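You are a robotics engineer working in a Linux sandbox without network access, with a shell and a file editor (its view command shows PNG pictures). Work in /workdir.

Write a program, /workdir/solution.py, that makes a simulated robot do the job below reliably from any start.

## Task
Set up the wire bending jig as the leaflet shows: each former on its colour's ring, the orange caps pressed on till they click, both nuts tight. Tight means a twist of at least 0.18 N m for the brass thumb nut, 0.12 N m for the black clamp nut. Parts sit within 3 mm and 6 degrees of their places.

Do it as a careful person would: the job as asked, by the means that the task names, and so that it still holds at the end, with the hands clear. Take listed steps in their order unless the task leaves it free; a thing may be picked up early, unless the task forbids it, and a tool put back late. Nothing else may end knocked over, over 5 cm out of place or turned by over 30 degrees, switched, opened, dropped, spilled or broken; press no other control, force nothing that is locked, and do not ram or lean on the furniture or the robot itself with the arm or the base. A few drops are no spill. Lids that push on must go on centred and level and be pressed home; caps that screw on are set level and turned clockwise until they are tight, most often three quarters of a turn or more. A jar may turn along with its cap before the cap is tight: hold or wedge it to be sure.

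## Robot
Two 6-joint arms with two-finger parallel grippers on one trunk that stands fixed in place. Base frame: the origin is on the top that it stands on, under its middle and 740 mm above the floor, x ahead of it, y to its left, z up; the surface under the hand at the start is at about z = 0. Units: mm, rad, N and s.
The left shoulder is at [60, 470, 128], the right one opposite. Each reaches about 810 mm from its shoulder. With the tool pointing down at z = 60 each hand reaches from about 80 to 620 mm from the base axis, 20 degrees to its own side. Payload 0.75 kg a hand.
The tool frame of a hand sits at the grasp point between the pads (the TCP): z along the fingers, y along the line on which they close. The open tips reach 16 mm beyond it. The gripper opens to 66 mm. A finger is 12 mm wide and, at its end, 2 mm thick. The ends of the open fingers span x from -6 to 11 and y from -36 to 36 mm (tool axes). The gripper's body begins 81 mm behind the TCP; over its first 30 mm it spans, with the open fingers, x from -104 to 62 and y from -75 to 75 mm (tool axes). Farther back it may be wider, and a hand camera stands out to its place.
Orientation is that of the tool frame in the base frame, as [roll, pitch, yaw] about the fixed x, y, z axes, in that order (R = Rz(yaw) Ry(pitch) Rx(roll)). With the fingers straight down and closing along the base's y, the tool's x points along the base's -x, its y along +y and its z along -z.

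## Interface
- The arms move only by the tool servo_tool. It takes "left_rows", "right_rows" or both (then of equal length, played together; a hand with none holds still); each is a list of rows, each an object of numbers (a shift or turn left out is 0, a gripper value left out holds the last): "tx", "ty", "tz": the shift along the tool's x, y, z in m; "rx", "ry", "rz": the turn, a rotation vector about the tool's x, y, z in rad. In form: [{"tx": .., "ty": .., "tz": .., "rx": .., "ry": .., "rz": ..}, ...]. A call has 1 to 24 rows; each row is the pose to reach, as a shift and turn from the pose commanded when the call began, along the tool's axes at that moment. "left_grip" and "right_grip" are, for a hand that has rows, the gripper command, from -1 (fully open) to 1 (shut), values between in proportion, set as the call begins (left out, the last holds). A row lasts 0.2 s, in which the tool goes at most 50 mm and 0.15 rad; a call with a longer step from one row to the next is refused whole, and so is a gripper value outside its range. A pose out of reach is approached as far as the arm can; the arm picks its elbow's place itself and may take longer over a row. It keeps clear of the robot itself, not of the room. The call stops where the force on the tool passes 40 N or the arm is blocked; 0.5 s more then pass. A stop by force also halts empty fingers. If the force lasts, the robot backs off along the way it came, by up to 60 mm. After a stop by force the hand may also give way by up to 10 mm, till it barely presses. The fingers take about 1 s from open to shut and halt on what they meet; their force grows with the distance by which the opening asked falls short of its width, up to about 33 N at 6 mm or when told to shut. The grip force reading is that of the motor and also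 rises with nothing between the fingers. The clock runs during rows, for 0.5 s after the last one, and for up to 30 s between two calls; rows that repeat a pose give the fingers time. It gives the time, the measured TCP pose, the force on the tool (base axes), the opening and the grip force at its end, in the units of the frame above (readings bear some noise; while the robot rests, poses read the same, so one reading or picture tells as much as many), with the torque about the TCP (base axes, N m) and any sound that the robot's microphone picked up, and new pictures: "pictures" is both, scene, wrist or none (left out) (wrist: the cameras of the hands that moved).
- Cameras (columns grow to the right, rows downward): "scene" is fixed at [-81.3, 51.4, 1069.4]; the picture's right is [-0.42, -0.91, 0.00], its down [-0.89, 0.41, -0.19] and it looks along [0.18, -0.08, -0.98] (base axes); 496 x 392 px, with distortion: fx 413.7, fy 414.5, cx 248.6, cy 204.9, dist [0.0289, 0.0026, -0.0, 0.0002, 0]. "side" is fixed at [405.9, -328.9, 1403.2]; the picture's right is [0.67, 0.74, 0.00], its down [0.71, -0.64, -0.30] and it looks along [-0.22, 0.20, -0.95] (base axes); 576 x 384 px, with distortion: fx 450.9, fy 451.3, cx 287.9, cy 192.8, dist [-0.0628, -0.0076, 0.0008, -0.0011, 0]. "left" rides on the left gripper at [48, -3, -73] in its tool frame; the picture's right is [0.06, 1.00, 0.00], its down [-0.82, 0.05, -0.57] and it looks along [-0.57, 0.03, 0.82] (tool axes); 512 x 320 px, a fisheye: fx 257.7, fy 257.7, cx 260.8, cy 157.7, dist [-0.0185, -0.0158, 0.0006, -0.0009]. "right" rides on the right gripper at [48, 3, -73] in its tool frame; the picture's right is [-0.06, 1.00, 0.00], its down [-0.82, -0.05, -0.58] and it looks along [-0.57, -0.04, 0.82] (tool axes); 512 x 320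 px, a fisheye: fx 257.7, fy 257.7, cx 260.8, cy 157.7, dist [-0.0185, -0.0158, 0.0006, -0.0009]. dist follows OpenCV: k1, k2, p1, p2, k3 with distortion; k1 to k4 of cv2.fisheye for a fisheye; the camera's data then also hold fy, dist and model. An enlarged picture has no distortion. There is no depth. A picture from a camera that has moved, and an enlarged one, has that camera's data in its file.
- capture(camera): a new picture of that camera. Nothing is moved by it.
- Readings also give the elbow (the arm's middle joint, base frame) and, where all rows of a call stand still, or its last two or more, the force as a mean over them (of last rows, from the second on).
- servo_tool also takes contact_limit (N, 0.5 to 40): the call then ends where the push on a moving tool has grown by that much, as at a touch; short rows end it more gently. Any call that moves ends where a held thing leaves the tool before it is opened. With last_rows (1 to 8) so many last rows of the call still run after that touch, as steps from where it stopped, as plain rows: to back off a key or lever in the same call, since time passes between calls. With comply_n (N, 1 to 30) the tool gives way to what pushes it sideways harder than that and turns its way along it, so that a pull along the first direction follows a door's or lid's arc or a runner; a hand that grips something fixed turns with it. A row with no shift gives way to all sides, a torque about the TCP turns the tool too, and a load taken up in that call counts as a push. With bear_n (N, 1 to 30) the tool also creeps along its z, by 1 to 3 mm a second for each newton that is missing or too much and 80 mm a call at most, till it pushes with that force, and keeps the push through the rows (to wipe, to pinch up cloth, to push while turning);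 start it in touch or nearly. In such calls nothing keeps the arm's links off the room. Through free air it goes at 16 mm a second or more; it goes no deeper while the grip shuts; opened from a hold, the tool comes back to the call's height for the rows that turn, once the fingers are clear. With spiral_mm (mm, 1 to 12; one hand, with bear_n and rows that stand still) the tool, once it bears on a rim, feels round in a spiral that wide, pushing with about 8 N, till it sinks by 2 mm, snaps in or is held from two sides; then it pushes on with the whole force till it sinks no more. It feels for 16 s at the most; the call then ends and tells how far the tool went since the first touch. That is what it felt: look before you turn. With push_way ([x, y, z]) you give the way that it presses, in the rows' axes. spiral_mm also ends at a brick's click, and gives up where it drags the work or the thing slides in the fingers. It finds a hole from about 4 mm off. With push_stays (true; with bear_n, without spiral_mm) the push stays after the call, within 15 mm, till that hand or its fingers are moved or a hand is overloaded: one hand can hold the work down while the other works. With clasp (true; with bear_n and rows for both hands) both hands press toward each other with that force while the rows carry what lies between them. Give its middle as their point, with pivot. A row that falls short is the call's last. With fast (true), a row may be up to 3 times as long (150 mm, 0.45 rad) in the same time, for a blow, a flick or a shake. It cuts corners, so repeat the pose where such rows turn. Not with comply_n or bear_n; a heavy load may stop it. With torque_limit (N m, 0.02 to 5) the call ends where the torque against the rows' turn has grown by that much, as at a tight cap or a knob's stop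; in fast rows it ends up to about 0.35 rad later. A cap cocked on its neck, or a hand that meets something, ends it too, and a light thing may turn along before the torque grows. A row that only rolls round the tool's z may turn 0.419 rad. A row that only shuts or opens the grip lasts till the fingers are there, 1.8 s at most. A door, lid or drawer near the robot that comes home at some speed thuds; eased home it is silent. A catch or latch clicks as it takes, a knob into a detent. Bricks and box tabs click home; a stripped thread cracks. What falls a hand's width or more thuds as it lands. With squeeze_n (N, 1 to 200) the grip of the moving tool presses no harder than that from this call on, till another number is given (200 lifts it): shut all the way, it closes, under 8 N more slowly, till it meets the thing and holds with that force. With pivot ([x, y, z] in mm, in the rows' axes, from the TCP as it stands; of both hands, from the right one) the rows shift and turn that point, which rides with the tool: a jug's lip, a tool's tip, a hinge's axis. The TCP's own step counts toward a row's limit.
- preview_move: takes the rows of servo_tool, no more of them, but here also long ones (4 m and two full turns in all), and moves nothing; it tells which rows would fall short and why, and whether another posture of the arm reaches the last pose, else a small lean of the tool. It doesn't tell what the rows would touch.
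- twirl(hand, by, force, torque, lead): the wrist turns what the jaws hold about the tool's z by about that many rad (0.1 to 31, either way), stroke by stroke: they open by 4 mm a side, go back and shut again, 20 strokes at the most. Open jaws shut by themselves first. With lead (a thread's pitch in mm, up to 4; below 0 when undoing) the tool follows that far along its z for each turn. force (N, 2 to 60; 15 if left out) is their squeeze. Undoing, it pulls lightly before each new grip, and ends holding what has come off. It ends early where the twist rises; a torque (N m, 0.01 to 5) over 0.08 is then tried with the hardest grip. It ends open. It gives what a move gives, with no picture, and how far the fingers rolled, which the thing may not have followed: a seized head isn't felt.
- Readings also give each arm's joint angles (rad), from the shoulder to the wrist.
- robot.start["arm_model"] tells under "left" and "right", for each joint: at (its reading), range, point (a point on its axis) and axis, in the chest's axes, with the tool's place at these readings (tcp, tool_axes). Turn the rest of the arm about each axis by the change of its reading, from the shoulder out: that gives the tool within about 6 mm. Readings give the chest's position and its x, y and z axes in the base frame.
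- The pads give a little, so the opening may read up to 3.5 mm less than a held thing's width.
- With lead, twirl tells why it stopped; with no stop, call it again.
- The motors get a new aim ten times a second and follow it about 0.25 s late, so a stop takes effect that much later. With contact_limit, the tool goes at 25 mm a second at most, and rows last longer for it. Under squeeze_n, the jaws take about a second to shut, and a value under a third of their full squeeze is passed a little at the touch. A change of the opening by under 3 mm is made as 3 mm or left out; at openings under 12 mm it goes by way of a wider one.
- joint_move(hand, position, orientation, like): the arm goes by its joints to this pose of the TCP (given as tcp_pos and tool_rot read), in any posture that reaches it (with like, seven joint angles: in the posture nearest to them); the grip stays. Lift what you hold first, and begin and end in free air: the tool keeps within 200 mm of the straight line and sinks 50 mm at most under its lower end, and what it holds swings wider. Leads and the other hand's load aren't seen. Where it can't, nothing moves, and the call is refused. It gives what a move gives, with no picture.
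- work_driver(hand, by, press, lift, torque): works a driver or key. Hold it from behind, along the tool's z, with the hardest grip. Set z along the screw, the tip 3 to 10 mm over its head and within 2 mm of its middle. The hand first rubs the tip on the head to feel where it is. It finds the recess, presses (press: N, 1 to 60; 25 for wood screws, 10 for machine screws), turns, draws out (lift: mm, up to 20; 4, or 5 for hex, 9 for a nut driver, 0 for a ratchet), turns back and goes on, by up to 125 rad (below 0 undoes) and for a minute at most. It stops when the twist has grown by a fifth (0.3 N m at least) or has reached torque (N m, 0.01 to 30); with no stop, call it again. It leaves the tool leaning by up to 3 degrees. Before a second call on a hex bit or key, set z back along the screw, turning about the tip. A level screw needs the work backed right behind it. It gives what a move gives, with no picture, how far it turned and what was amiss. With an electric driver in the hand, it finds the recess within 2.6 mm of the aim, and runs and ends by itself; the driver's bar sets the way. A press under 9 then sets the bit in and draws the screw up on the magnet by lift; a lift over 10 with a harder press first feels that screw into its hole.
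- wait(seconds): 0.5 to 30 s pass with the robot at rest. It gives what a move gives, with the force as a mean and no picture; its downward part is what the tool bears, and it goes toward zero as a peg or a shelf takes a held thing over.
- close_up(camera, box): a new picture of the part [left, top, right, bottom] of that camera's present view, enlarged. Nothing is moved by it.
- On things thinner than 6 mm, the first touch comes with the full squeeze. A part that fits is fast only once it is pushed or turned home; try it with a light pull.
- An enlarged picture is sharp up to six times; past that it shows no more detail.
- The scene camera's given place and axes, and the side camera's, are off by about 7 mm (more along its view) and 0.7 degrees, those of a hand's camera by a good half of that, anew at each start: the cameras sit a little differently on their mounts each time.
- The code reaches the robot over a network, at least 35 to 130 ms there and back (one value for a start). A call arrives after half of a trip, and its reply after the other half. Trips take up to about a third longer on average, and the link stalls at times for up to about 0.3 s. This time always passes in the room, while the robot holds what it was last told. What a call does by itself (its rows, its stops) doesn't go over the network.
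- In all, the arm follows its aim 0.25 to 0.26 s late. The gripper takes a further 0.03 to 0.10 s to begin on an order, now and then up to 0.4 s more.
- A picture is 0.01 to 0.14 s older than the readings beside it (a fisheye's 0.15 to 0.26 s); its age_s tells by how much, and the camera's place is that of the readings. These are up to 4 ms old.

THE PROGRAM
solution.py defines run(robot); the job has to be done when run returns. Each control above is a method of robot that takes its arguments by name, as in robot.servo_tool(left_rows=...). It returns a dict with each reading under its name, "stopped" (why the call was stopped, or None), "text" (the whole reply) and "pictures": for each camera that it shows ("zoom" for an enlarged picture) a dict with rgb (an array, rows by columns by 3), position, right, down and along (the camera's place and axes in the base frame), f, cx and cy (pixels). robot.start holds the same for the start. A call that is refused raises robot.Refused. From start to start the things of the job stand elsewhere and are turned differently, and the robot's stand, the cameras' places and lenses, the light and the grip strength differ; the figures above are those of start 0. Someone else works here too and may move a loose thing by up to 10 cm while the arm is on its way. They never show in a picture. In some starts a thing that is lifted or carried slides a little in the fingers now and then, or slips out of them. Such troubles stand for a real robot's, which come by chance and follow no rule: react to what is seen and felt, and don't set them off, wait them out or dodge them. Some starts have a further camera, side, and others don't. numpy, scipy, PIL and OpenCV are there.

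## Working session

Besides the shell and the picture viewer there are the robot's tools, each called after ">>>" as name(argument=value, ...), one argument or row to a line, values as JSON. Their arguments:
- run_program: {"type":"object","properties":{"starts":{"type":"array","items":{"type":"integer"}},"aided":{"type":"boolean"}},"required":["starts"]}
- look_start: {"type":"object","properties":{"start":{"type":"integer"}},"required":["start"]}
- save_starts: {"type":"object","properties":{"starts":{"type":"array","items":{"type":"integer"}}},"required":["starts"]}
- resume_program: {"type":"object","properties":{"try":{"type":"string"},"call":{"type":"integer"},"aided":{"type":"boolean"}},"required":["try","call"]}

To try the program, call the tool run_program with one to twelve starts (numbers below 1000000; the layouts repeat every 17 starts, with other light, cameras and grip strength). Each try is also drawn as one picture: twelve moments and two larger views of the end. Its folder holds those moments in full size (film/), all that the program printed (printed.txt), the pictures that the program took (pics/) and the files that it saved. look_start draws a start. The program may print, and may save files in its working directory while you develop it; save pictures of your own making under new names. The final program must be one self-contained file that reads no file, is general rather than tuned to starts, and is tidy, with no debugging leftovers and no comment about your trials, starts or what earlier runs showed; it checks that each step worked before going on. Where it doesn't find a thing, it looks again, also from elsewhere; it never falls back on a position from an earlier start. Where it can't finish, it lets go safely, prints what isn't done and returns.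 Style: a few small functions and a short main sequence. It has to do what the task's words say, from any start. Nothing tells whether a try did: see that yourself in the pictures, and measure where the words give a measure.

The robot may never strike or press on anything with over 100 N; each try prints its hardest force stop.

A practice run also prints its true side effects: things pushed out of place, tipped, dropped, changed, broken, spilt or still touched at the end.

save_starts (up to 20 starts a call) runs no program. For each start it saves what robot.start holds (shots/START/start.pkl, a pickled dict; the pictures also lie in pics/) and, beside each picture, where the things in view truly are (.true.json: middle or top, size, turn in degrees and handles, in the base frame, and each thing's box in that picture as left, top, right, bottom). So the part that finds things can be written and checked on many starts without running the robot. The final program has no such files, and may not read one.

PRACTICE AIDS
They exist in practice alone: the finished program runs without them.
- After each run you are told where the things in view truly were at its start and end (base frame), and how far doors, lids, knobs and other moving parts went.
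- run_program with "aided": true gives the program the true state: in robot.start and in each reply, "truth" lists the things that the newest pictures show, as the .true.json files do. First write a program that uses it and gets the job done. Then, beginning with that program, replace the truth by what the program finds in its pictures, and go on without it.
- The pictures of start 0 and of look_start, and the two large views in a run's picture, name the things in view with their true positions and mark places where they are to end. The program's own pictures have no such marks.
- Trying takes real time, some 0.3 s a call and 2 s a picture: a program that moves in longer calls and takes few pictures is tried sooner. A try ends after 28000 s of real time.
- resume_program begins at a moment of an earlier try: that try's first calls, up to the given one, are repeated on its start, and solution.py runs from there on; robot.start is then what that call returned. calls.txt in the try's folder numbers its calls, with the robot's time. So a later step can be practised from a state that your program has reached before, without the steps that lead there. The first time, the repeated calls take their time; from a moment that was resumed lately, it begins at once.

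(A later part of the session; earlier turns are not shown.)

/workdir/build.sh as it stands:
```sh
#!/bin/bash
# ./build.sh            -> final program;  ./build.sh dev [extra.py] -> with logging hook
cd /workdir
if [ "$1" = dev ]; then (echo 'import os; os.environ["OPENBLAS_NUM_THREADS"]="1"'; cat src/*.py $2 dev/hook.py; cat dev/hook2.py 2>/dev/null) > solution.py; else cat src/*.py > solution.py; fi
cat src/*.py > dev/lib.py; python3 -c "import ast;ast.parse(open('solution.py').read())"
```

```bash
cd /workdir && cat src/e_plan.py src/f_start.py
```

```text
# ---------------------------------------------------------------- planning

ROOMY, SPARE = 30.0, 10.0
PINCH = TIP - 5 * Z
HAND_BODY = np.array([(x, side * y, z) for side in (1, -1) for x, y, z in (
    (34, 80, -76), (-34, 80, -76), (34, 80, -105), (-34, 80, -105), (69, 20, -70), (69, 20, -98), (-62, 25, -97),
    (-115, 25, -99), (-117, 25, -143), (45, 45, -200), (-45, 45, -200))])
FINGER_BODY = np.array([(x, y, -up) for up in (0, 6, 13, 22, 34, 50, 66) for x, y in (
    (5 + 0.34 * up, 0.05 * up), (-5 - 0.34 * up, 0.05 * up), (0, 1.5 + 0.38 * up),
    (5 + 0.23 * up, 1.5 + 0.38 * up), (-5 - 0.23 * up, 1.5 + 0.38 * up))])


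def post(place, radius, top):
    return frame([place[0], place[1], 0]), np.array([radius, radius, top]), radius


def fixtures(arms):
    """What stands fixed round the plate, as blocks: a pose, half the size, and the rounding of the upright edges."""
    blocks = [(np.eye(4), np.array([2000, 2000, 0]), 0), (np.eye(4), np.array([*SHEET_HALF + 3, SHEET]), 0),
              (frame([*SOCKET, 0]), np.array([16, 10, SHEET + 9]), 0), post(SPINDLE, 4, SHEET + 54),
              post(STUD, 3, SHEET + 21), post((arms[0].foot + arms[1].foot) / 2, 48, 1000),
              (frame([485, 0, 0]), np.array([100, 1000, 1000]), 0)]
    blocks += [post(place, 3, SHEET + 16) for place in RINGS.values()] + [post(place, 4, SHEET + 23) for place in AXLES]
    for arm in arms:
        blocks += [(frame(arm.foot * [1, 1, 0]) @ turn(k * np.pi / 4 * Z), np.array([100, 41.5, 10]), 0) for k in range(4)]
        blocks += [post(arm.foot, 68, 190), (frame([0, 720 * arm.side, 0]), np.array([1000, 100, 1000]), 0)]
    return blocks


def distance(points, blocks):
    """How far each point keeps from the blocks, up to ROOMY. Height above a block counts threefold."""
    flat = points.reshape(-1, 3)
    columns, nearest = np.ascontiguousarray(flat.T), np.full(len(flat), ROOMY)
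    for pose, half, rounding in blocks:
        reach = abs(pose[:3, :3]) @ (half + [ROOMY, ROOMY, ROOMY / 3])
        near = np.flatnonzero((abs(columns - pose[:3, 3:]) < reach[:, None]).all(0))
        out = abs(apply(inv(pose), flat[near])) - half + [rounding, rounding, 0]
        beside = norm(np.maximum(out[:, :2], 0), axis=1) + np.minimum(out[:, :2].max(1), 0) - rounding
        nearest[near] = np.minimum(nearest[near], np.maximum(beside, 3 * out[:, 2]))
    return nearest.reshape(points.shape[:-1])


@dataclass
class Bench:
    """What is known of the workplace."""
    arms: list
    fixed: list = field(default_factory=list)
    mats: dict = field(default_factory=dict)
    parts: list = field(default_factory=list)
    hints: list = field(default_factory=list)

    def blocks(self, without=()):
        return self.fixed + list(self.mats.values()) + [
            (part.pose, part.kind.half, part.kind.half[0] * (part.kind is not GUIDE))
            for part in self.parts if part not in without]

    def ground(self, places):
        """The height of the table, mat or plate at each place; infinite where something taller stands."""
        levels = np.array([0, MAT_HEIGHT, SHEET, np.inf])
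        return levels[sum(distance(places * [1, 1, 0] + (z + 1) * Z, self.blocks(self.parts)) < 0 for z in levels[:3])]

    def grounds(self, place):
        """The heights on which a part near this place may rest."""
        return np.unique(np.minimum(self.ground(place + 16 * heading(np.arange(8) * np.pi / 4)), SHEET))

    def room(self, arm, poses, gaps, without=()):
        """How far the hand and the elbow keep from everything at each of these tool poses."""
        q = arm.joints_for(poses)
        elbows = frame(arm.elbow_and_wrist(q)[0]) @ turn(q[:, :1] * Z)
        points = [apply(poses, body) for body in (HAND_BODY, *both_fingers(FINGER_BODY, np.reshape(gaps, (-1, 1, 1))))]
        points.append(apply(arm.base @ elbows, np.array([(-85, 45, 0), (-85, -45, 0)])))
        return distance(np.concatenate(points, 1), self.blocks(without)).min(1)

    def strain(self, arm, poses, widths=OPEN - SPARE, without=()):
        """How awkward each tool pose is; infinite where it is out of reach or collides."""
        flat = poses.reshape(-1, 4, 4)
        lean, strain = angle(flat[:, :3, 2], -Z), np.full(len(flat), np.inf)
        usable = np.flatnonzero(lean < max(1.0, lean.min() + 1e-6))
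        q = arm.joints_for(flat[usable])
        play = np.minimum(q - JOINT_LOW, JOINT_HIGH - q)
        usable, play = usable[play.min(1) > 0], play[play.min(1) > 0]
        if len(usable):
            widths = np.broadcast_to(widths, poses.shape[:-2]).ravel()[usable]
            room = np.min([self.room(arm, flat[usable], widths + spare, without) for spare in (2, SPARE)], 0)
            strain[usable] = np.where(room > -1, 1.5 * lean[usable] ** 2 + np.exp(-play / 0.2).sum(1)
                                      + 8 * np.exp(-room / 2) + 0.5 * np.exp(-room / 12), np.inf)
        return strain.reshape(poses.shape[:-2])

    def move(self, arm, pose, gap=None):
        """Takes the tool to a pose by the lowest way that keeps the hand and its load clear."""
        routes, rooms = [arm.route(pose, height) for height in (80, 100, 120, 150, 190, 240)], []
        for poses in map(arm.pose_at, routes):
            load = distance(poses[:, :3, 3] - 36 * Z, self.blocks()).min() - ROOMY
            rooms.append(min(self.room(arm, poses, OPEN).min() - 12, load))
        arm.follow([*routes[np.argmax(rooms)], arm.joints_for(pose)], 36.0, gap)


def likenesses(kind):
    """The turns that leave a part looking the same."""
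    return spin(circle(2 if kind is GUIDE else 36))


@lru_cache
def holds_of(kind):
    """The ways to pinch a part, as tool poses in its frame, and how unsure each one is."""
    holds, doubts = [], []
    pitches, best = circle(36), {CLAMP_NUT: 3, THUMB_NUT: 2.5, SPOOL: -6, GUIDE: 1}.get(kind, 8 - kind.half[2])
    for closing, height in product([0 * Z, Z, X] if kind is GUIDE else [0 * Z], (-3, 0, 3)):
        for deeper in (0, 3):
            holds += list(frame((best + height) * Z) @ turn(closing * np.pi / 2) @ spin(np.pi + pitches, Y) @ frame(deeper * Z - PINCH))
            doubts += [0.25 * abs(height) + 0.1 * deeper] * len(pitches)
    return np.array(holds), np.array(doubts)


def seat_options(bench, arm, part, seat, holds):
    """The poses in which a part may go onto its seat, and the strain of each with each hold."""
    kind = part.kind
    slant = angle(holds[:, :3, 2], -Z) / (0.1 if kind in (CLAMP_NUT, THUMB_NUT) else 0.55)
    goals = kind.seated(seat) @ likenesses(kind)
    strain = np.full((len(goals), len(holds)), np.inf)
    if (slant < 1).any():
        strain[:, slant < 1] = np.max([bench.strain(arm, frame(lift * Z) @ goals[:, None] @ holds[slant < 1], kind.width(holds[slant < 1]), [part])
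                                       for lift in (0, kind.pin - kind.level + 15)], 0)
    return goals, strain + 4 * slant ** 2


def resting_places(bench, part):
    """Poses on free ground in which a part can be put down to be taken anew, upright or on its side."""
    grid = table_grid((-135, -400), (150, 401), 15, 0).reshape(-1, 3)
    heights = bench.ground(grid[:, None] + (norm(part.kind.half) + 8) * heading(circle(8)))
    level = (heights == heights[:, :1]).all(1) & (heights[:, 0] < SHEET)
    grid = grid[level] + heights[level, :1] * Z
    rooms = distance(grid[:, None] + 4 * Z + 40 * heading(circle(8)) + 7 * Z, bench.blocks([part])).mean(1)
    rooms += 2 * distance(grid + 10 * Z, bench.blocks([part]))
    reaches = np.array([norm((grid - arm.foot)[:, :2], axis=1) for arm in bench.arms])
    handy = 0.1 * abs(reaches.min(0) - 330) + 0.03 * norm(grid - part.place, axis=1)
    spots = grid[[np.argmax(rooms - handy), np.argmax(rooms - 0.3 * reaches.max(0))]]
    turns = np.concatenate([spin(circle(12)), spin(circle(12)) @ turn(np.pi / 2 * (X if part.kind is GUIDE else Y))])
    return np.concatenate([frame(spot + depth(part.kind, turns)[:, None] * Z) @ turns for spot in spots])


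def rest_options(bench, arm, part, rests, holds):
    """Both ways round for each resting place, and the strain of each with each hold."""
    goals = rests[:, None] @ spin(circle(2))
    return goals, bench.strain(arm, goals[:, :, None] @ holds, part.kind.width(holds), [part])


def onward_strain(bench, part, seat, rests):
    """For each resting place, the least strain of getting the part from there to its seat."""
    holds, doubts = holds_of(part.kind)
    seating = np.array([seat_options(bench, arm, part, seat, holds)[1].min(0) for arm in bench.arms])
    resting = np.array([rest_options(bench, arm, part, rests, holds)[1].min(1) for arm in bench.arms])
    onward = np.full(len(rests), np.inf)
    for _ in range(3):
        held = np.minimum(seating, (resting + onward[:, None]).min(1))
        onward = 3 + (resting + held[:, None] + doubts).min((0, 2))
    return onward


def plan(bench, part, seat, starts):
    """Chooses among starts of (arm, holds, strain so far) the arm, the hold's index, and where to put the part."""
    choices = []

    def consider(arm, goals, strain, seats):
        goal, hold = np.unravel_index(strain.argmin(), strain.shape)
        choices.append((strain.min(), arm, hold, goals[goal], seats))

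    for arm, holds, so_far in starts:
        goals, strain = seat_options(bench, arm, part, seat, holds)
        consider(arm, goals, strain + so_far, True)
    if min(choice[0] for choice in choices) > 5 + min(np.min(start[2]) for start in starts):
        rests = resting_places(bench, part)
        onward = onward_strain(bench, part, seat, rests)
        for arm, holds, so_far in starts:
            goals, strain = rest_options(bench, arm, part, rests, holds)
            consider(arm, goals.reshape(-1, 4, 4), (strain + onward[:, None, None]).reshape(-1, len(holds)) + so_far, False)
    strain, *choice = min(choices, key=lambda choice: choice[0])
    if np.isinf(strain):
        raise Setback(f"no way was found to get the {part.kind.name} to its place")
    return choice

# ---------------------------------------------------------------- getting to know the bench

def park(bench, arm):
    pose = downward(apply(arm.base, np.array([250, -30 * arm.side, 60])), 0.0)
    if norm((arm.pose - pose)[:3, 3]) > 40:
        bench.move(arm, pose, OPEN)


def take_turn(bench, arm):
    """Gets the other arm out of this one's way."""
    park(bench, bench.arms[arm is bench.arms[0]])
    return arm


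def find_plate(bench, arm):
    """Ties the arm's frame to the plate, looking from several places if need be."""
    for x, y in ((290, 70), (250, 150), (330, 0), (220, 20)):
        bench.move(arm, downward([x, arm.side * y - 40, 200], -0.3 * arm.side, 0.3), OPEN)
        shot = arm.look()
        plate = spot_plate(shot)
        shot.pose = inv(plate) @ shot.pose
        if track_plate(shot, (25, 25, 15, 15, 8, 4, 3, 2, 2), 30) < 3:
            arm.base, arm.white = inv(plate) @ arm.base, sheet_colour(shot)
            arm.learn(shot.tool)
            return
    raise Setback("the jig plate was not found")


def find_mount(bench, arm):
    """Measures how the camera sits on the hand, with the white sheet behind the fingertips."""
    for x, y in ((-35, 50), (-45, 20), (-25, 70)):
        bench.move(arm, downward([x, arm.side * y, 120], 0.0), 56)
        shots = [arm.look(apply(arm.pose, TIP), 90)]
        arm.grip(24)
        shots.append(arm.look(apply(arm.pose, TIP), 90))
        mount = fit_mount(shots)
        if mount is not None:
            arm.views = [(q, pose @ arm.mount @ inv(mount)) for q, pose in arm.views]
            arm.mount = mount
            return
    raise Setback(f"the {arm.name} fingertips were not seen")


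def calibrate(bench, arm):
    """Shows the arm the plate from many postures, so that it learns its errors."""
    find_plate(bench, arm)
    find_mount(bench, arm)
    shots = []
    for x, y, z, yaw, pitch, roll in ((-20, 90, 115, 0, 0, 0), (-20, 100, 125, 0.1, 0.45, 0), (-20, 110, 120, 0.7, -0.3, 0.3),
                                      (-20, 110, 125, 1.5, 0, -0.4), (10, 110, 125, 2.7, 0, 0), (0, 200, 130, 1.6, 0.35, 0),
                                      (0, 290, 170, 1.5, 0, 0), (90, 330, 130, 1.8, 0, 0)):
        bench.move(arm, downward([x, arm.side * y, z], -arm.side * yaw, pitch, arm.side * roll), OPEN)
        shot = arm.look()
        if track_plate(shot, (20, 12, 8, 4, 3, 2, 2), 10) < 3:
            arm.learn(shot.tool)
            shots.append(shot)
    if len(shots) < 5:
        raise Setback(f"the {arm.name} camera saw too little of the plate")
    return shots


def spot_off_table(shots, low, high, height, half):
    """The pose of a rectangle of this size that lies on the green table."""
    grid = table_grid(low, high, 2, height)
    return spot(from_above(shots, [0.5 - shot.likeness(TABLE_COLOUR) for shot in shots], grid)[0], grid, half, range(-14, 15))


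def get_to_know(bench):
    """Calibrates both arms and notes what stands fixed, the leaning leaflet included."""
    shots = [shot for arm in bench.arms for shot in calibrate(bench, take_turn(bench, arm))]
    foot = spot_off_table(shots, (110, -320), (290, 320), 0, (10, 210))
    leaflet = foot @ frame(-10 * X) @ turn(0.5 * Y) @ frame([100, 0, 150]), np.array([100, 215, 160]), 0
    bench.fixed = [*fixtures(bench.arms), leaflet]
```

```bash
cd /workdir && cat src/g_find.py src/h_job.py dev/hook.py dev/hook2.py dev/logs.py dev/show.py
```

```text
# ---------------------------------------------------------------- searching the bench

def viewpoints(bench, arm, place, ahead, height, yaws=circle(24)):
    """Tool poses that have a place that far ahead of them, and the strain of each."""
    poses = downward([*place[:2], height] - ahead * heading(yaws), yaws)
    return poses, bench.strain(arm, poses) + 0.2 * norm(arm.joints_for(poses) - arm.joints, axis=1)


def nearest_arm(bench, place):
    return take_turn(bench, min(bench.arms, key=lambda arm: norm(arm.foot[:2] - place[:2])))


def overlap(a, b):
    return norm((a.place - b.place)[:2]) < 0.75 * (a.kind.half[:2].min() + b.kind.half[:2].min())


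def sightings(bench, shots, low, high, kinds):
    """All that looks like a loose part in this area, best first."""
    grid = table_grid(low, high, 2.5, 0)
    ground = bench.ground(grid)
    free = ndimage.binary_erosion(np.isfinite(ground), iterations=2, border_value=1)
    seen = [Part(kind, *glimpse(kind, shots, place, bench.grounds(place))) for kind in kinds
            for place in likely_places(kind, shots, grid, free, ndimage.binary_erosion(ground == 0))]
    return sorted((part for part in seen if part.score > 0.12), key=lambda part: -part.score)


def survey(bench, places):
    """Looks down at these places and renews what is known of the loose parts round them."""
    shots = []
    for place in places:
        arm = nearest_arm(bench, place)
        poses, strain = viewpoints(bench, arm, place, 25, 150)
        if np.isfinite(strain.min()):
            bench.move(arm, poses[strain.argmin()], OPEN)
            shots.append(arm.look())
    low, high = places.min(0)[:2] - 100, places.max(0)[:2] + 100
    if arm.side not in bench.mats:
        bench.mats[arm.side] = spot_off_table(shots, low + 80, high - 80, MAT_HEIGHT, MAT_HALF), np.array([*MAT_HALF, MAT_HEIGHT]), 0
    bench.parts = [part for part in bench.parts if part.placed or norm((places - part.place)[:, :2], axis=1).min() > 80]
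    bench.hints = []
    missing = {kind: len(kind.seats) - sum(part.kind is kind for part in bench.parts) for kind in KINDS}
    for part in sightings(bench, shots, low, high, [kind for kind in KINDS if missing[kind] > 0 and kind.side in bench.mats]):
        if not any(overlap(part, other) for other in bench.parts + bench.hints):
            (bench.parts if missing[part.kind] > 0 else bench.hints).append(part)
            missing[part.kind] -= 1


def rows_of(xs, ys):
    """Places on a grid, in a to-and-fro order."""
    return np.array([(x, y, 0.0) for k, y in enumerate(ys) for x in xs[::(-1) ** k]])


def search_areas(bench, kind, last):
    """Ever wider sets of places to look at, beginning near where the part was last."""
    side = kind.side
    if last is not None:
        yield last * [1, 1, 0] + rows_of((-55, 55), (-55, 55))
    yield rows_of((-45, 45, 135), side * np.array([215, 320, 425]))
    yield rows_of((-140, -45, 45, 135), side * np.array([110, 0, -110]))
    yield np.vstack([rows_of((-145,), side * np.array([215, 320])), rows_of((0, 115, 230), [530 * side]),
                     rows_of((230,), side * np.array([420, 310]))])
    yield rows_of((-45, 45, 135), side * np.array([-215, -320, -425]))


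def inspect(bench, part):
    """Looks closely at a sighted part from two sides. Returns the part that is truly there, or None."""
    arm, shots = nearest_arm(bench, part.place), []

    def look_from(pose):
        bench.move(arm, pose, OPEN)
        shots.append(arm.look(part.place, 2 * norm(part.kind.half) + 45))

    poses, strain = viewpoints(bench, arm, part.place, 45, 80)
    rolls = arm.joints_for(poses)[:, 5]
    pairs = 1.2 * strain[:, None] + strain + 3 * (abs(rolls[:, None] - rolls) - 1.8) ** 2
    if np.isinf(pairs.min()):
        return None
    for k in np.unravel_index(pairs.argmin(), pairs.shape):
        look_from(poses[k])
    rivals = [kind for kind in (CLAMP_NUT, GUIDE) if part.kind.colour == BLACK] or [part.kind]
    found = max((Part(kind, *locate(kind, shots, part.place, bench.grounds(part.place)), True) for kind in rivals),
                key=lambda part: part.score)
    return found if found.score > 0.26 else None


def find(bench, kind, last):
    """A loose part of this kind, measured afresh."""
    areas = None
    while True:
        known = [part for part in bench.parts + bench.hints if not part.placed
                 and (part.kind is kind or part.kind.colour == kind.colour and not part.inspected)]
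        if not known:
            areas = areas or search_areas(bench, kind, last)
            places = next(areas, None)
            if places is None:
                raise Setback(f"no {kind.name} was found")
            survey(bench, places)
            continue
        part = max(known, key=lambda part: part.score + (part.kind is kind))
        found = inspect(bench, part)
        (bench.parts if part in bench.parts else bench.hints).remove(part)
        if found:
            bench.parts = [other for other in bench.parts if other.placed or not overlap(found, other)] + [found]
            if found.kind is kind:
                return found
        last = part.place if last is None else last


# ---------------------------------------------------------------- handling

FINE = ((4, 12), (2.5, 6), (1.8, 3), (1.2, 1), (0.9, 1), (0.7, 1))


def pick_up(bench, part, seat):
    """Takes the part in the way that suits its further journey. Returns the arm and its hold."""
    kind, (holds, doubts) = part.kind, holds_of(part.kind)
    poses = part.pose @ likenesses(kind)
    strains = {arm: bench.strain(arm, poses[:, None] @ holds, kind.width(holds), [part]) + doubts for arm in bench.arms}
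    arm, k, _, _ = plan(bench, part, seat, [(arm, holds, strain.min(0)) for arm, strain in strains.items()])
    part.pose, hold, width = poses[strains[arm][:, k].argmin()], holds[k], kind.width(holds[k])
    take_turn(bench, arm)
    bench.move(arm, part.pose @ hold @ frame(-(kind.half[2] + 18) * Z), width + SPARE)
    shot = arm.look(part.place, 2 * norm(kind.half) + 30)
    (pose,), (score,) = fit(kind, [shot], part.pose[None], FINE[:4], [3, 3, 0.1, 0.003, 0.003, 0.03], 0.01)
    D('pregrasp',score,(pose-part.pose)[:3,3],'strain',strains[arm][:,k].min(),'lean',np.degrees(angle((pose@hold)[:3,2],-Z)))
    if score < 0.15:
        raise Setback(f"the {kind.name} is no longer where it was")
    part.pose = pose
    arm.line(pose @ hold, 9)
    arm.settle(pose @ hold, 1.0)
    D('at grasp',S(inv(pose@hold)@arm.pose))
    arm.grip(0)
    D('gripped',arm.gap,width,S(inv(pose@hold)@arm.pose))
    if not -4.5 < arm.gap - width < 2.5:
        raise Setback(f"the fingers missed the {kind.name}")
    bench.parts.remove(part)
    arm.line(frame(30 * Z) @ arm.pose)
    return arm, measure_hold(arm, kind, hold)


def measure_hold(arm, kind, hold):
    """How the part truly sits in the fingers."""
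    held = inv(hold)
    shot = arm.look(apply(arm.pose, held[:3, 3]), 2 * norm(kind.half) + 25)
    shot.pose = shot.mount
    slips = np.array([frame(PINCH + [x, 0, z]) @ turn(tilt * Y) @ frame(-PINCH)
                      for x, z, tilt in product((0, -4, 4), (0, -4, 4), (0, -0.3, 0.3))])
    (held,), (score,) = fit(kind, [shot], slips @ held, FINE, [3, 0.3, 3, 0.01, 0.2, 0.01], 0.01)
    D('hold',score,(held-inv(hold))[:3,3],S(held@hold)[3:]); LOG.put('held',(LOG.k,kind.name,held,inv(hold)))
    if score < 0.15:
        raise Setback(f"the {kind.name} was not seen in the fingers")
    return inv(held)


def sight_plate(bench, arm, *held):
    """Has the arm learn from a view of the plate where it is now."""
    shot = arm.look()
    if track_plate(shot, (6, 4, 3, 2, 2), 1.5, shot.covered([part.points for part in (*bench.parts, *held)])) < np.inf:
        arm.learn(shot.tool)


def lower(arm, target):
    """Feels the part down to where the tool has this pose, trying beside it wherever it meets a rim."""
    shifts = iter([*(1.2 * heading(circle(5))), *(2.4 * heading(circle(8)))])
    shift = np.zeros(3)
    while (height := (arm.pose - target)[2, 3]) > 1.5:
        arm.line(frame(shift + max(height - 7, -2) * Z) @ target, 4)
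        D('lower',(arm.pose - target)[:3, 3],arm.reply[arm.name+'_ft_force'],arm.gap)
        if (arm.pose - target)[2, 3] > max(height - 2, 1.5):
            shift = next(shifts, None)
            if shift is None:
                raise Setback("the part would not go down")
            arm.settle(frame(shift + (height + 2.5) * Z) @ target)


def let_go(arm):
    arm.grip(min(arm.gap + SPARE + 2, OPEN))
    arm.line(frame(40 * Z) @ arm.pose)


def put_down(bench, arm, part, hold, goal, seats):
    kind = part.kind
    rise = frame((kind.pin - kind.level + 4 if seats else 8) * Z)
    bench.move(arm, frame(5 * Z) @ rise @ goal @ hold)
    hold = measure_hold(arm, kind, hold)
    part.pose = arm.pose @ inv(hold)
    if seats:
        sight_plate(bench, arm, part)
    arm.settle(rise @ goal @ hold)
    D('hover',S(arm.pose@inv(hold)@inv(frame(axes=goal[:3,:3])))-np.r_[goal[:3,3],0,0,0])
    if seats and kind in (CLAMP_NUT, THUMB_NUT):
        for z in (10,7,4,1):
            arm.line(frame(z * Z) @ goal @ hold, 4)
            D('nut',(arm.pose - goal @ hold)[:3, 3],arm.reply[arm.name+'_ft_force'])
            if (arm.pose - goal @ hold)[2, 3]>z+3: break
        arm.look(goal[:3,3],70)
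        r=arm.read(arm.robot.twirl(hand=arm.name,by=20,force=15,torque=0.18 if kind is CLAMP_NUT else 0.26,lead=1 if kind is CLAMP_NUT else 1.25)); arm.aim=arm.joints
        D('twirled',S(inv(goal@hold)@arm.pose))
    elif seats and kind is CAP:
        for z in (6,3,0,-4,-8,-12,-16,-20,-25):
            arm.line(frame(z * Z) @ goal @ hold, 4)
            D('cap',z,(arm.pose - goal @ hold)[:3, 3],arm.reply[arm.name+'_ft_force'])
            if 'click' in arm.reply['text']: break
        arm.line(arm.pose)
    else:
        lower(arm, goal @ hold)
    let_go(arm)
    part.pose, part.placed = goal, seats
    bench.parts.append(part)
    arm.look(goal[:3,3],80); TRUE(part)


def fit_part(bench, kind, seat):
    last = None
    for _ in range(5):
        try:
            part = find(bench, kind, last); TRUE(part)
            last = part.place
            arm, hold = pick_up(bench, part, seat)
            _, _, goal, seats = plan(bench, part, seat, [(arm, hold[None], 0)])
            put_down(bench, arm, part, hold, goal, seats)
            if seats:
                return
        except Setback as setback:
            D('SETBACK',setback); print(setback)
            for arm in bench.arms:
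                if arm.gap < 60: let_go(arm)
            return


def run(robot):
    bench = Bench([Arm(robot, "left"), Arm(robot, "right")])
    get_to_know(bench)
    for kind in KINDS:
        for seat in kind.seats:
            robot.tag=kind.name; D('=====',kind.name)
            fit_part(bench, kind, seat)
    for arm in bench.arms:
        park(bench, arm)
# ---- dev hook
import pickle as _pk, time as _t, traceback as _tb, os as _os
cv2.setNumThreads(1)
class _Log:
    def __init__(s,robot):
        s.robot=robot; s.start=robot.start; s.Refused=robot.Refused; s.n=0; s.t=0; s.truth=robot.start.get('truth'); s.f=open('log.pkl','wb'); s.txt=open('dev.txt','w'); s.tag=''; s.k=0
        s.put('start',{a:b for a,b in robot.start.items() if a!='pictures'})
    def put(s,kind,d): _pk.dump((kind,s.n,s.tag,d),s.f); s.f.flush()
    def __getattr__(s,n):
        def f(**k):
            r=getattr(s.robot,n)(**k); s.n+=1; s.t=r.get('t',s.t)
            if r.get('truth') and r['pictures']: s.truth=r['truth']
            s.put('call',(n,k,{a:b for a,b in r.items() if a!='pictures'}))
            ex=[l for l in r['text'].split('\n') if not l.startswith(('left_','right_','chest','t:','left joints','right joints','hardest','stops so')) and 'times; it has' not in l and l.strip()]
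            if (ex and n not in('capture','close_up')) or r['stopped']: D('  >>',n,r['stopped'],ex)
            return r
        return f
def D(*a):
    with np.printoptions(precision=2,suppress=True,linewidth=250):
        print(f'[{LOG.n} {LOG.t:.0f}s #{LOG.k}]',*[round(float(x),2) if isinstance(x,(float,np.floating)) else x for x in a],file=LOG.txt,flush=True)
_look=Arm.look
def _lk(self,place=None,width=0.):
    s=_look(self,place,width); LOG.k+=1
    LOG.put('shot',dict(k=LOG.k,data={**s.data,'rgb':cv2.imencode('.png',s.data['rgb'],[cv2.IMWRITE_PNG_COMPRESSION,1])[1]},tool=s.tool,mount=s.mount,gap=s.gap,white=self.white,arm=self.name,place=place,truth=LOG.truth))
    return s
Arm.look=_lk
_tp=track_plate
def track_plate(shot,*a,**k):
    b=shot.tool; r=_tp(shot,*a,**k); D('plate',r,to_step(inv(b)@shot.tool)*[1,1,1,57,57,57]); LOG.put('tracked',(LOG.k,shot.pose)); return r
_fm=fit_mount
def fit_mount(shots):
    m=_fm(shots); D('mount',None if m is None else to_step(inv(shots[0].mount)@m)*[1,1,1,57,57,57]); return m
_run=run
def run(robot):
    global LOG
    LOG=_Log(robot); t0=_t.time()
    try: _run(LOG)
    except Exception: D(_tb.format_exc()); print('CRASH',_tb.format_exc()[-400:])
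    print('real',round(_t.time()-t0),'cpu',round(_t.process_time()),'pics',LOG.k)
def S(p): return to_step(p)*[1,1,1,57.3,57.3,57.3]
def TRUE(part):
    if not LOG.truth: return D('part',part.kind.name,part.place,round(np.degrees(angle(part.pose[:3,2],Z))),part.score)
    C=np.array([t['centre'] for t in LOG.truth if 'plate' in t['name']][0])*[1,1,0]
    t=min(LOG.truth,key=lambda t:norm(t['centre']-C-part.place)+999*(t['name']!=part.kind.name))
    D('part',part.kind.name,part.place,round(np.degrees(angle(part.pose[:3,2],Z))),part.score,'TRUE',*((t['centre']-C,t.get('tilt',0)) if t['name']==part.kind.name else ()))
_sv=survey
def survey(bench,places):
    _sv(bench,places); D('survey',[(p.kind.name[:6],*p.place[:2].round().astype(int).tolist(),round(float(p.score),2)) for p in bench.parts if not p.placed],'hints',[(p.kind.name[:6],*p.place[:2].round().astype(int).tolist(),round(float(p.score),2)) for p in bench.hints])
_lc=locate
def locate(kind,shots,place,grounds):
    r=_lc(kind,shots,place,grounds); LOG.put('located',(LOG.k,len(shots),kind.name,place,grounds,r))
    if r[1]<.33: D('locate',kind.name,r[0][:3,3],r[1])
    return r
import pickle,sys,cv2,numpy as np
sys.path.insert(0,'/workdir/dev')
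import lib
def stream(run):
    with open(f'/workdir/runs/{run}/log.pkl','rb') as f:
        while True:
            try: yield pickle.load(f)
            except (EOFError,pickle.UnpicklingError): return
def mk(d):
    data={**d['data'],'rgb':cv2.imdecode(d['data']['rgb'],1)}
    s=lib.Shot(data,d['tool'],d['mount'],d['gap'],d['white']); s.k=d['k']; s.arm=d['arm']; s.place=d['place']; s.truth=d['truth']; s.tag=d['tag']; s.n=d['n']
    if 'tracked' in d: s.pose=d['tracked']
    return s
def raw(run):
    out={};start=None
    for kind,n,tag,d in stream(run):
        if kind=='start': start=d
        if kind=='shot': d['tag']=tag; d['n']=n; out[d['k']]=d
        if kind=='tracked' and d[0] in out: out[d[0]]['tracked']=d[1]
    return start,out
def shots(run,pred=lambda d:True):
    start,out=raw(run)
    return start,[mk(d) for d in out.values() if pred(d)]
def centre(start):
    C=np.array([t['centre'] for t in start['truth'] if 'plate' in t['name']][0],float); C[2]=0; return C
SET=(1,2,5,7,8,9,11,12,13,15,16,21)
def sset(n,pred=lambda d:True):
    st,rw,arms=pickle.load(open(f'/workdir/dev/set/{n}.pkl','rb')); st['arms']=arms
    return st,[mk(d) for d in rw.values() if pred(d)]
def offline_bench(n):
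    st,sh=sset(n,lambda d:d['tag'] in('survey','cal') and d['place'] is None and (d['tag']=='survey' or 'tracked' in d))
    arms=[]
    for nm in('left','right'): a=lib.Arm.__new__(lib.Arm); a.__dict__=st['arms'][nm]; arms.append(a)
    b=lib.Bench(arms,lib.fixtures(arms))
    L=lib.spot_off_table([s for s in sh if s.tag=='cal'],(110,-320),(290,320),0,(10,210))
    b.fixed.append((L@lib.frame([-10,0,0])@lib.turn(.5*lib.Y)@lib.frame([100,0,150]),np.array([100,212,160]),0)); b.L=L
    S=[s for s in sh if s.tag=='survey']
    for a in arms: b.mats[a.side]=(lib.spot_off_table([s for s in S if s.arm==a.name],(-120,340*a.side-160),(200,340*a.side+160),10,lib.MAT_HALF),np.array([*lib.MAT_HALF,10]),0)
    return st,S,b
import cv2,numpy as np
def grid(ims,cols=4,size=None,fn='/workdir/dev/v.png'):
    size=size or (ims[0].shape[1],ims[0].shape[0])
    ims=[cv2.resize(np.ascontiguousarray(i),size,interpolation=cv2.INTER_AREA) for i in ims]; ims+=[ims[0]*0]*(-len(ims)%cols)
    cv2.imwrite(fn,np.vstack([np.hstack(ims[i:i+cols]) for i in range(0,len(ims),cols)])[:,:,::-1])
```

View /workdir/start0/pics/000_scene.png

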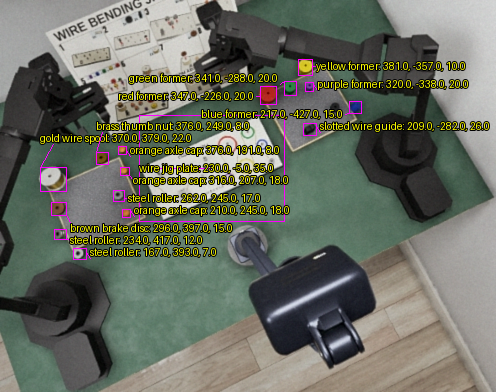

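```bash
cd /workdir && ./build.sh dev && df -h /workdir | tail -1 && du -sh runs
```

```text
/dev/vda        252G  2.7G   79G   4% /
949M	runs
```

>>> run_program(
  starts=[0,3],
  aided=true,
)

```text
start 0: the program ran to its end; ended at 943 s after 593 calls; force stops 3, the hardest at 44 N; side effects: none; picture: runs/009_start0/film.png
truly, at the start (base frame, mm): wire jig plate middle [230.0, -5.0, 35.0], turned -90.0 degrees; gold wire spool middle [370.0, 379.0, 22.0], turned -62.0 degrees; brown brake disc middle [296.0, 397.0, 15.0], turned -146.0 degrees; steel roller middle [234.0, 417.0, 12.0], turned 124.0 degrees; steel roller middle [167.0, 393.0, 7.0], turned 76.0 degrees; steel roller middle [262.0, 245.0, 17.0], turned -90.0 degrees; red former middle [347.0, -226.0, 20.0], turned 59.0 degrees; yellow former middle [381.0, -357.0, 10.0], turned 42.0 degrees; green former middle [341.0, -288.0, 20.0], turned -15.0 degrees; blue former middle [217.0, -427.0, 15.0], turned -29.0 degrees; purple former middle [320.0, -338.0, 20.0], turned -136.0 degrees; slotted wire guide middle [209.0, -282.0, 26.0], turned 2.0 degrees; brass thumb nut middle [376.0, 249.0, 8.0], turned 53.0 degrees; orange axle cap middle [376.0, 191.0, 8.0], turned 57.0 degrees; orange axle cap middle [316.0, 207.0, 18.0], turned -76.0 degrees; orange axle cap middle [210.0, 245.0, 18.0], turned -90.0 degrees
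truly, at the end (base frame, mm): wire jig plate middle [230.0, -5.0, 35.0], turned -90.0 degrees; gold wire spool middle [258.0, 125.0, 31.0], turned -80.0 degrees; brown brake disc middle [258.0, 124.0, 51.0], turned -180.0 degrees; steel roller middle [254.0, 3.0, 23.0], turned -167.0 degrees; steel roller middle [167.0, 393.0, 7.0], turned 76.0 degrees; steel roller middle [285.0, 335.0, 17.0], turned -87.0 degrees; red former middle [266.0, -67.0, 26.0], turned 8.0 degrees; yellow former middle [192.0, -88.0, 26.0], turned 50.0 degrees; green former middle [276.0, -132.0, 26.0], turned -57.0 degrees; blue former middle [217.0, -426.0, 14.0], turned -31.0 degrees; purple former middle [185.0, -33.0, 26.0], turned 177.0 degrees; slotted wire guide middle [190.0, 93.0, 32.0], turned 90.0 degrees; brass thumb nut middle [258.0, 125.0, 71.0], turned 22.0 degrees; orange axle cap middle [254.0, 53.0, 38.0], turned 123.0 degrees; orange axle cap middle [254.0, 3.0, 39.0], turned 83.0 degrees; orange axle cap middle [214.0, 29.0, 38.0], turned 43.0 degrees
the part would not go down
the fingers missed the steel roller
the fingers missed the steel roller
the left arm was stopped: stopped in row 6 (left hand): the force on the tool passed its limit at 40 N (the readings are from after the stop); the commanded pose is now the measured one
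the left arm was stopped: stopped in row 5 (left hand): the force on the tool passed its limit at 40 N (the readings are from after the stop); the commanded pose is now the measured one
the left arm was stopped: stopped in row 4 (left hand): the force on the tool passed its limit at 44 N (the readings are from after the stop); the commanded pose is now the measured one
the fingers missed the blue former
the brass thumb nut was not seen in the fingers
real 761 cpu 33 pics 144

start 3: the program ran to its end; ended at 13 s after 9 calls; force stops 0; side effects: none; picture: runs/009_start3/film.png
truly, at the start (base frame, mm): wire jig plate middle [280.0, -105.0, 35.0], turned -90.0 degrees; gold wire spool middle [368.0, 263.0, 25.0], turned -90.0 degrees; brown brake disc middle [224.0, 315.0, 11.0], turned -130.0 degrees; steel roller middle [293.0, 326.0, 7.0], turned -62.0 degrees; steel roller middle [387.0, 325.0, 7.0], turned 65.0 degrees; steel roller middle [312.0, 145.0, 17.0], turned -90.0 degrees; red former middle [370.0, -353.0, 20.0], turned -90.0 degrees; yellow former middle [245.0, -537.0, 10.0], turned 108.0 degrees; green former middle [341.0, -527.0, 16.0], turned 10.0 degrees; blue former middle [429.0, -329.0, 10.0], turned -107.0 degrees; purple former middle [357.0, -439.0, 20.0], turned 59.0 degrees; slotted wire guide middle [260.0, -380.0, 26.0], turned 0.0 degrees; brass thumb nut middle [431.0, 259.0, 8.0], turned 177.0 degrees; orange axle cap middle [260.0, 265.0, 18.0], turned -90.0 degrees; orange axle cap middle [407.0, 208.0, 18.0], turned -129.0 degrees; orange axle cap middle [431.0, 149.0, 8.0], turned 175.0 degrees
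truly, at the end (base frame, mm): wire jig plate middle [280.0, -105.0, 35.0], turned -90.0 degrees; gold wire spool middle [368.0, 263.0, 25.0], turned -90.0 degrees; brown brake disc middle [224.0, 315.0, 11.0], turned -130.0 degrees; steel roller middle [293.0, 326.0, 7.0], turned -62.0 degrees; steel roller middle [387.0, 325.0, 7.0], turned 65.0 degrees; steel roller middle [312.0, 145.0, 17.0], turned -90.0 degrees; red former middle [370.0, -353.0, 20.0], turned -90.0 degrees; yellow former middle [245.0, -537.0, 10.0], turned 108.0 degrees; green former middle [341.0, -527.0, 16.0], turned 10.0 degrees; blue former middle [429.0, -329.0, 10.0], turned -107.0 degrees; purple former middle [357.0, -439.0, 20.0], turned 59.0 degrees; slotted wire guide middle [260.0, -380.0, 26.0], turned 0.0 degrees; orange axle cap middle [260.0, 265.0, 18.0], turned -90.0 degrees; orange axle cap middle [431.0, 149.0, 8.0], turned 175.0 degrees; black clamp nut middle [420.0, -504.0, 10.0], turned 150.0 degrees; former parts board middle [320.0, -415.0, 5.0], turned -90.0 degrees
CRASH n bench.arms for shot in calibrate(bench, take_turn(bench, arm))]
                                                    ~~~~~~~~~^^^^^^^^^^^^^^^^^^^^^^^^^^^^^^
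  File "solution.py", line 966, in calibrate
    find_plate(bench, arm)
    ~~~~~~~~~~^^^^^^^^^^^^
  File "solution.py", line 946, in find_plate
    raise Setback("the jig plate was not found")
<run_path>.Setback: the jig plate was not found

real 11 cpu 1 pics 4
```

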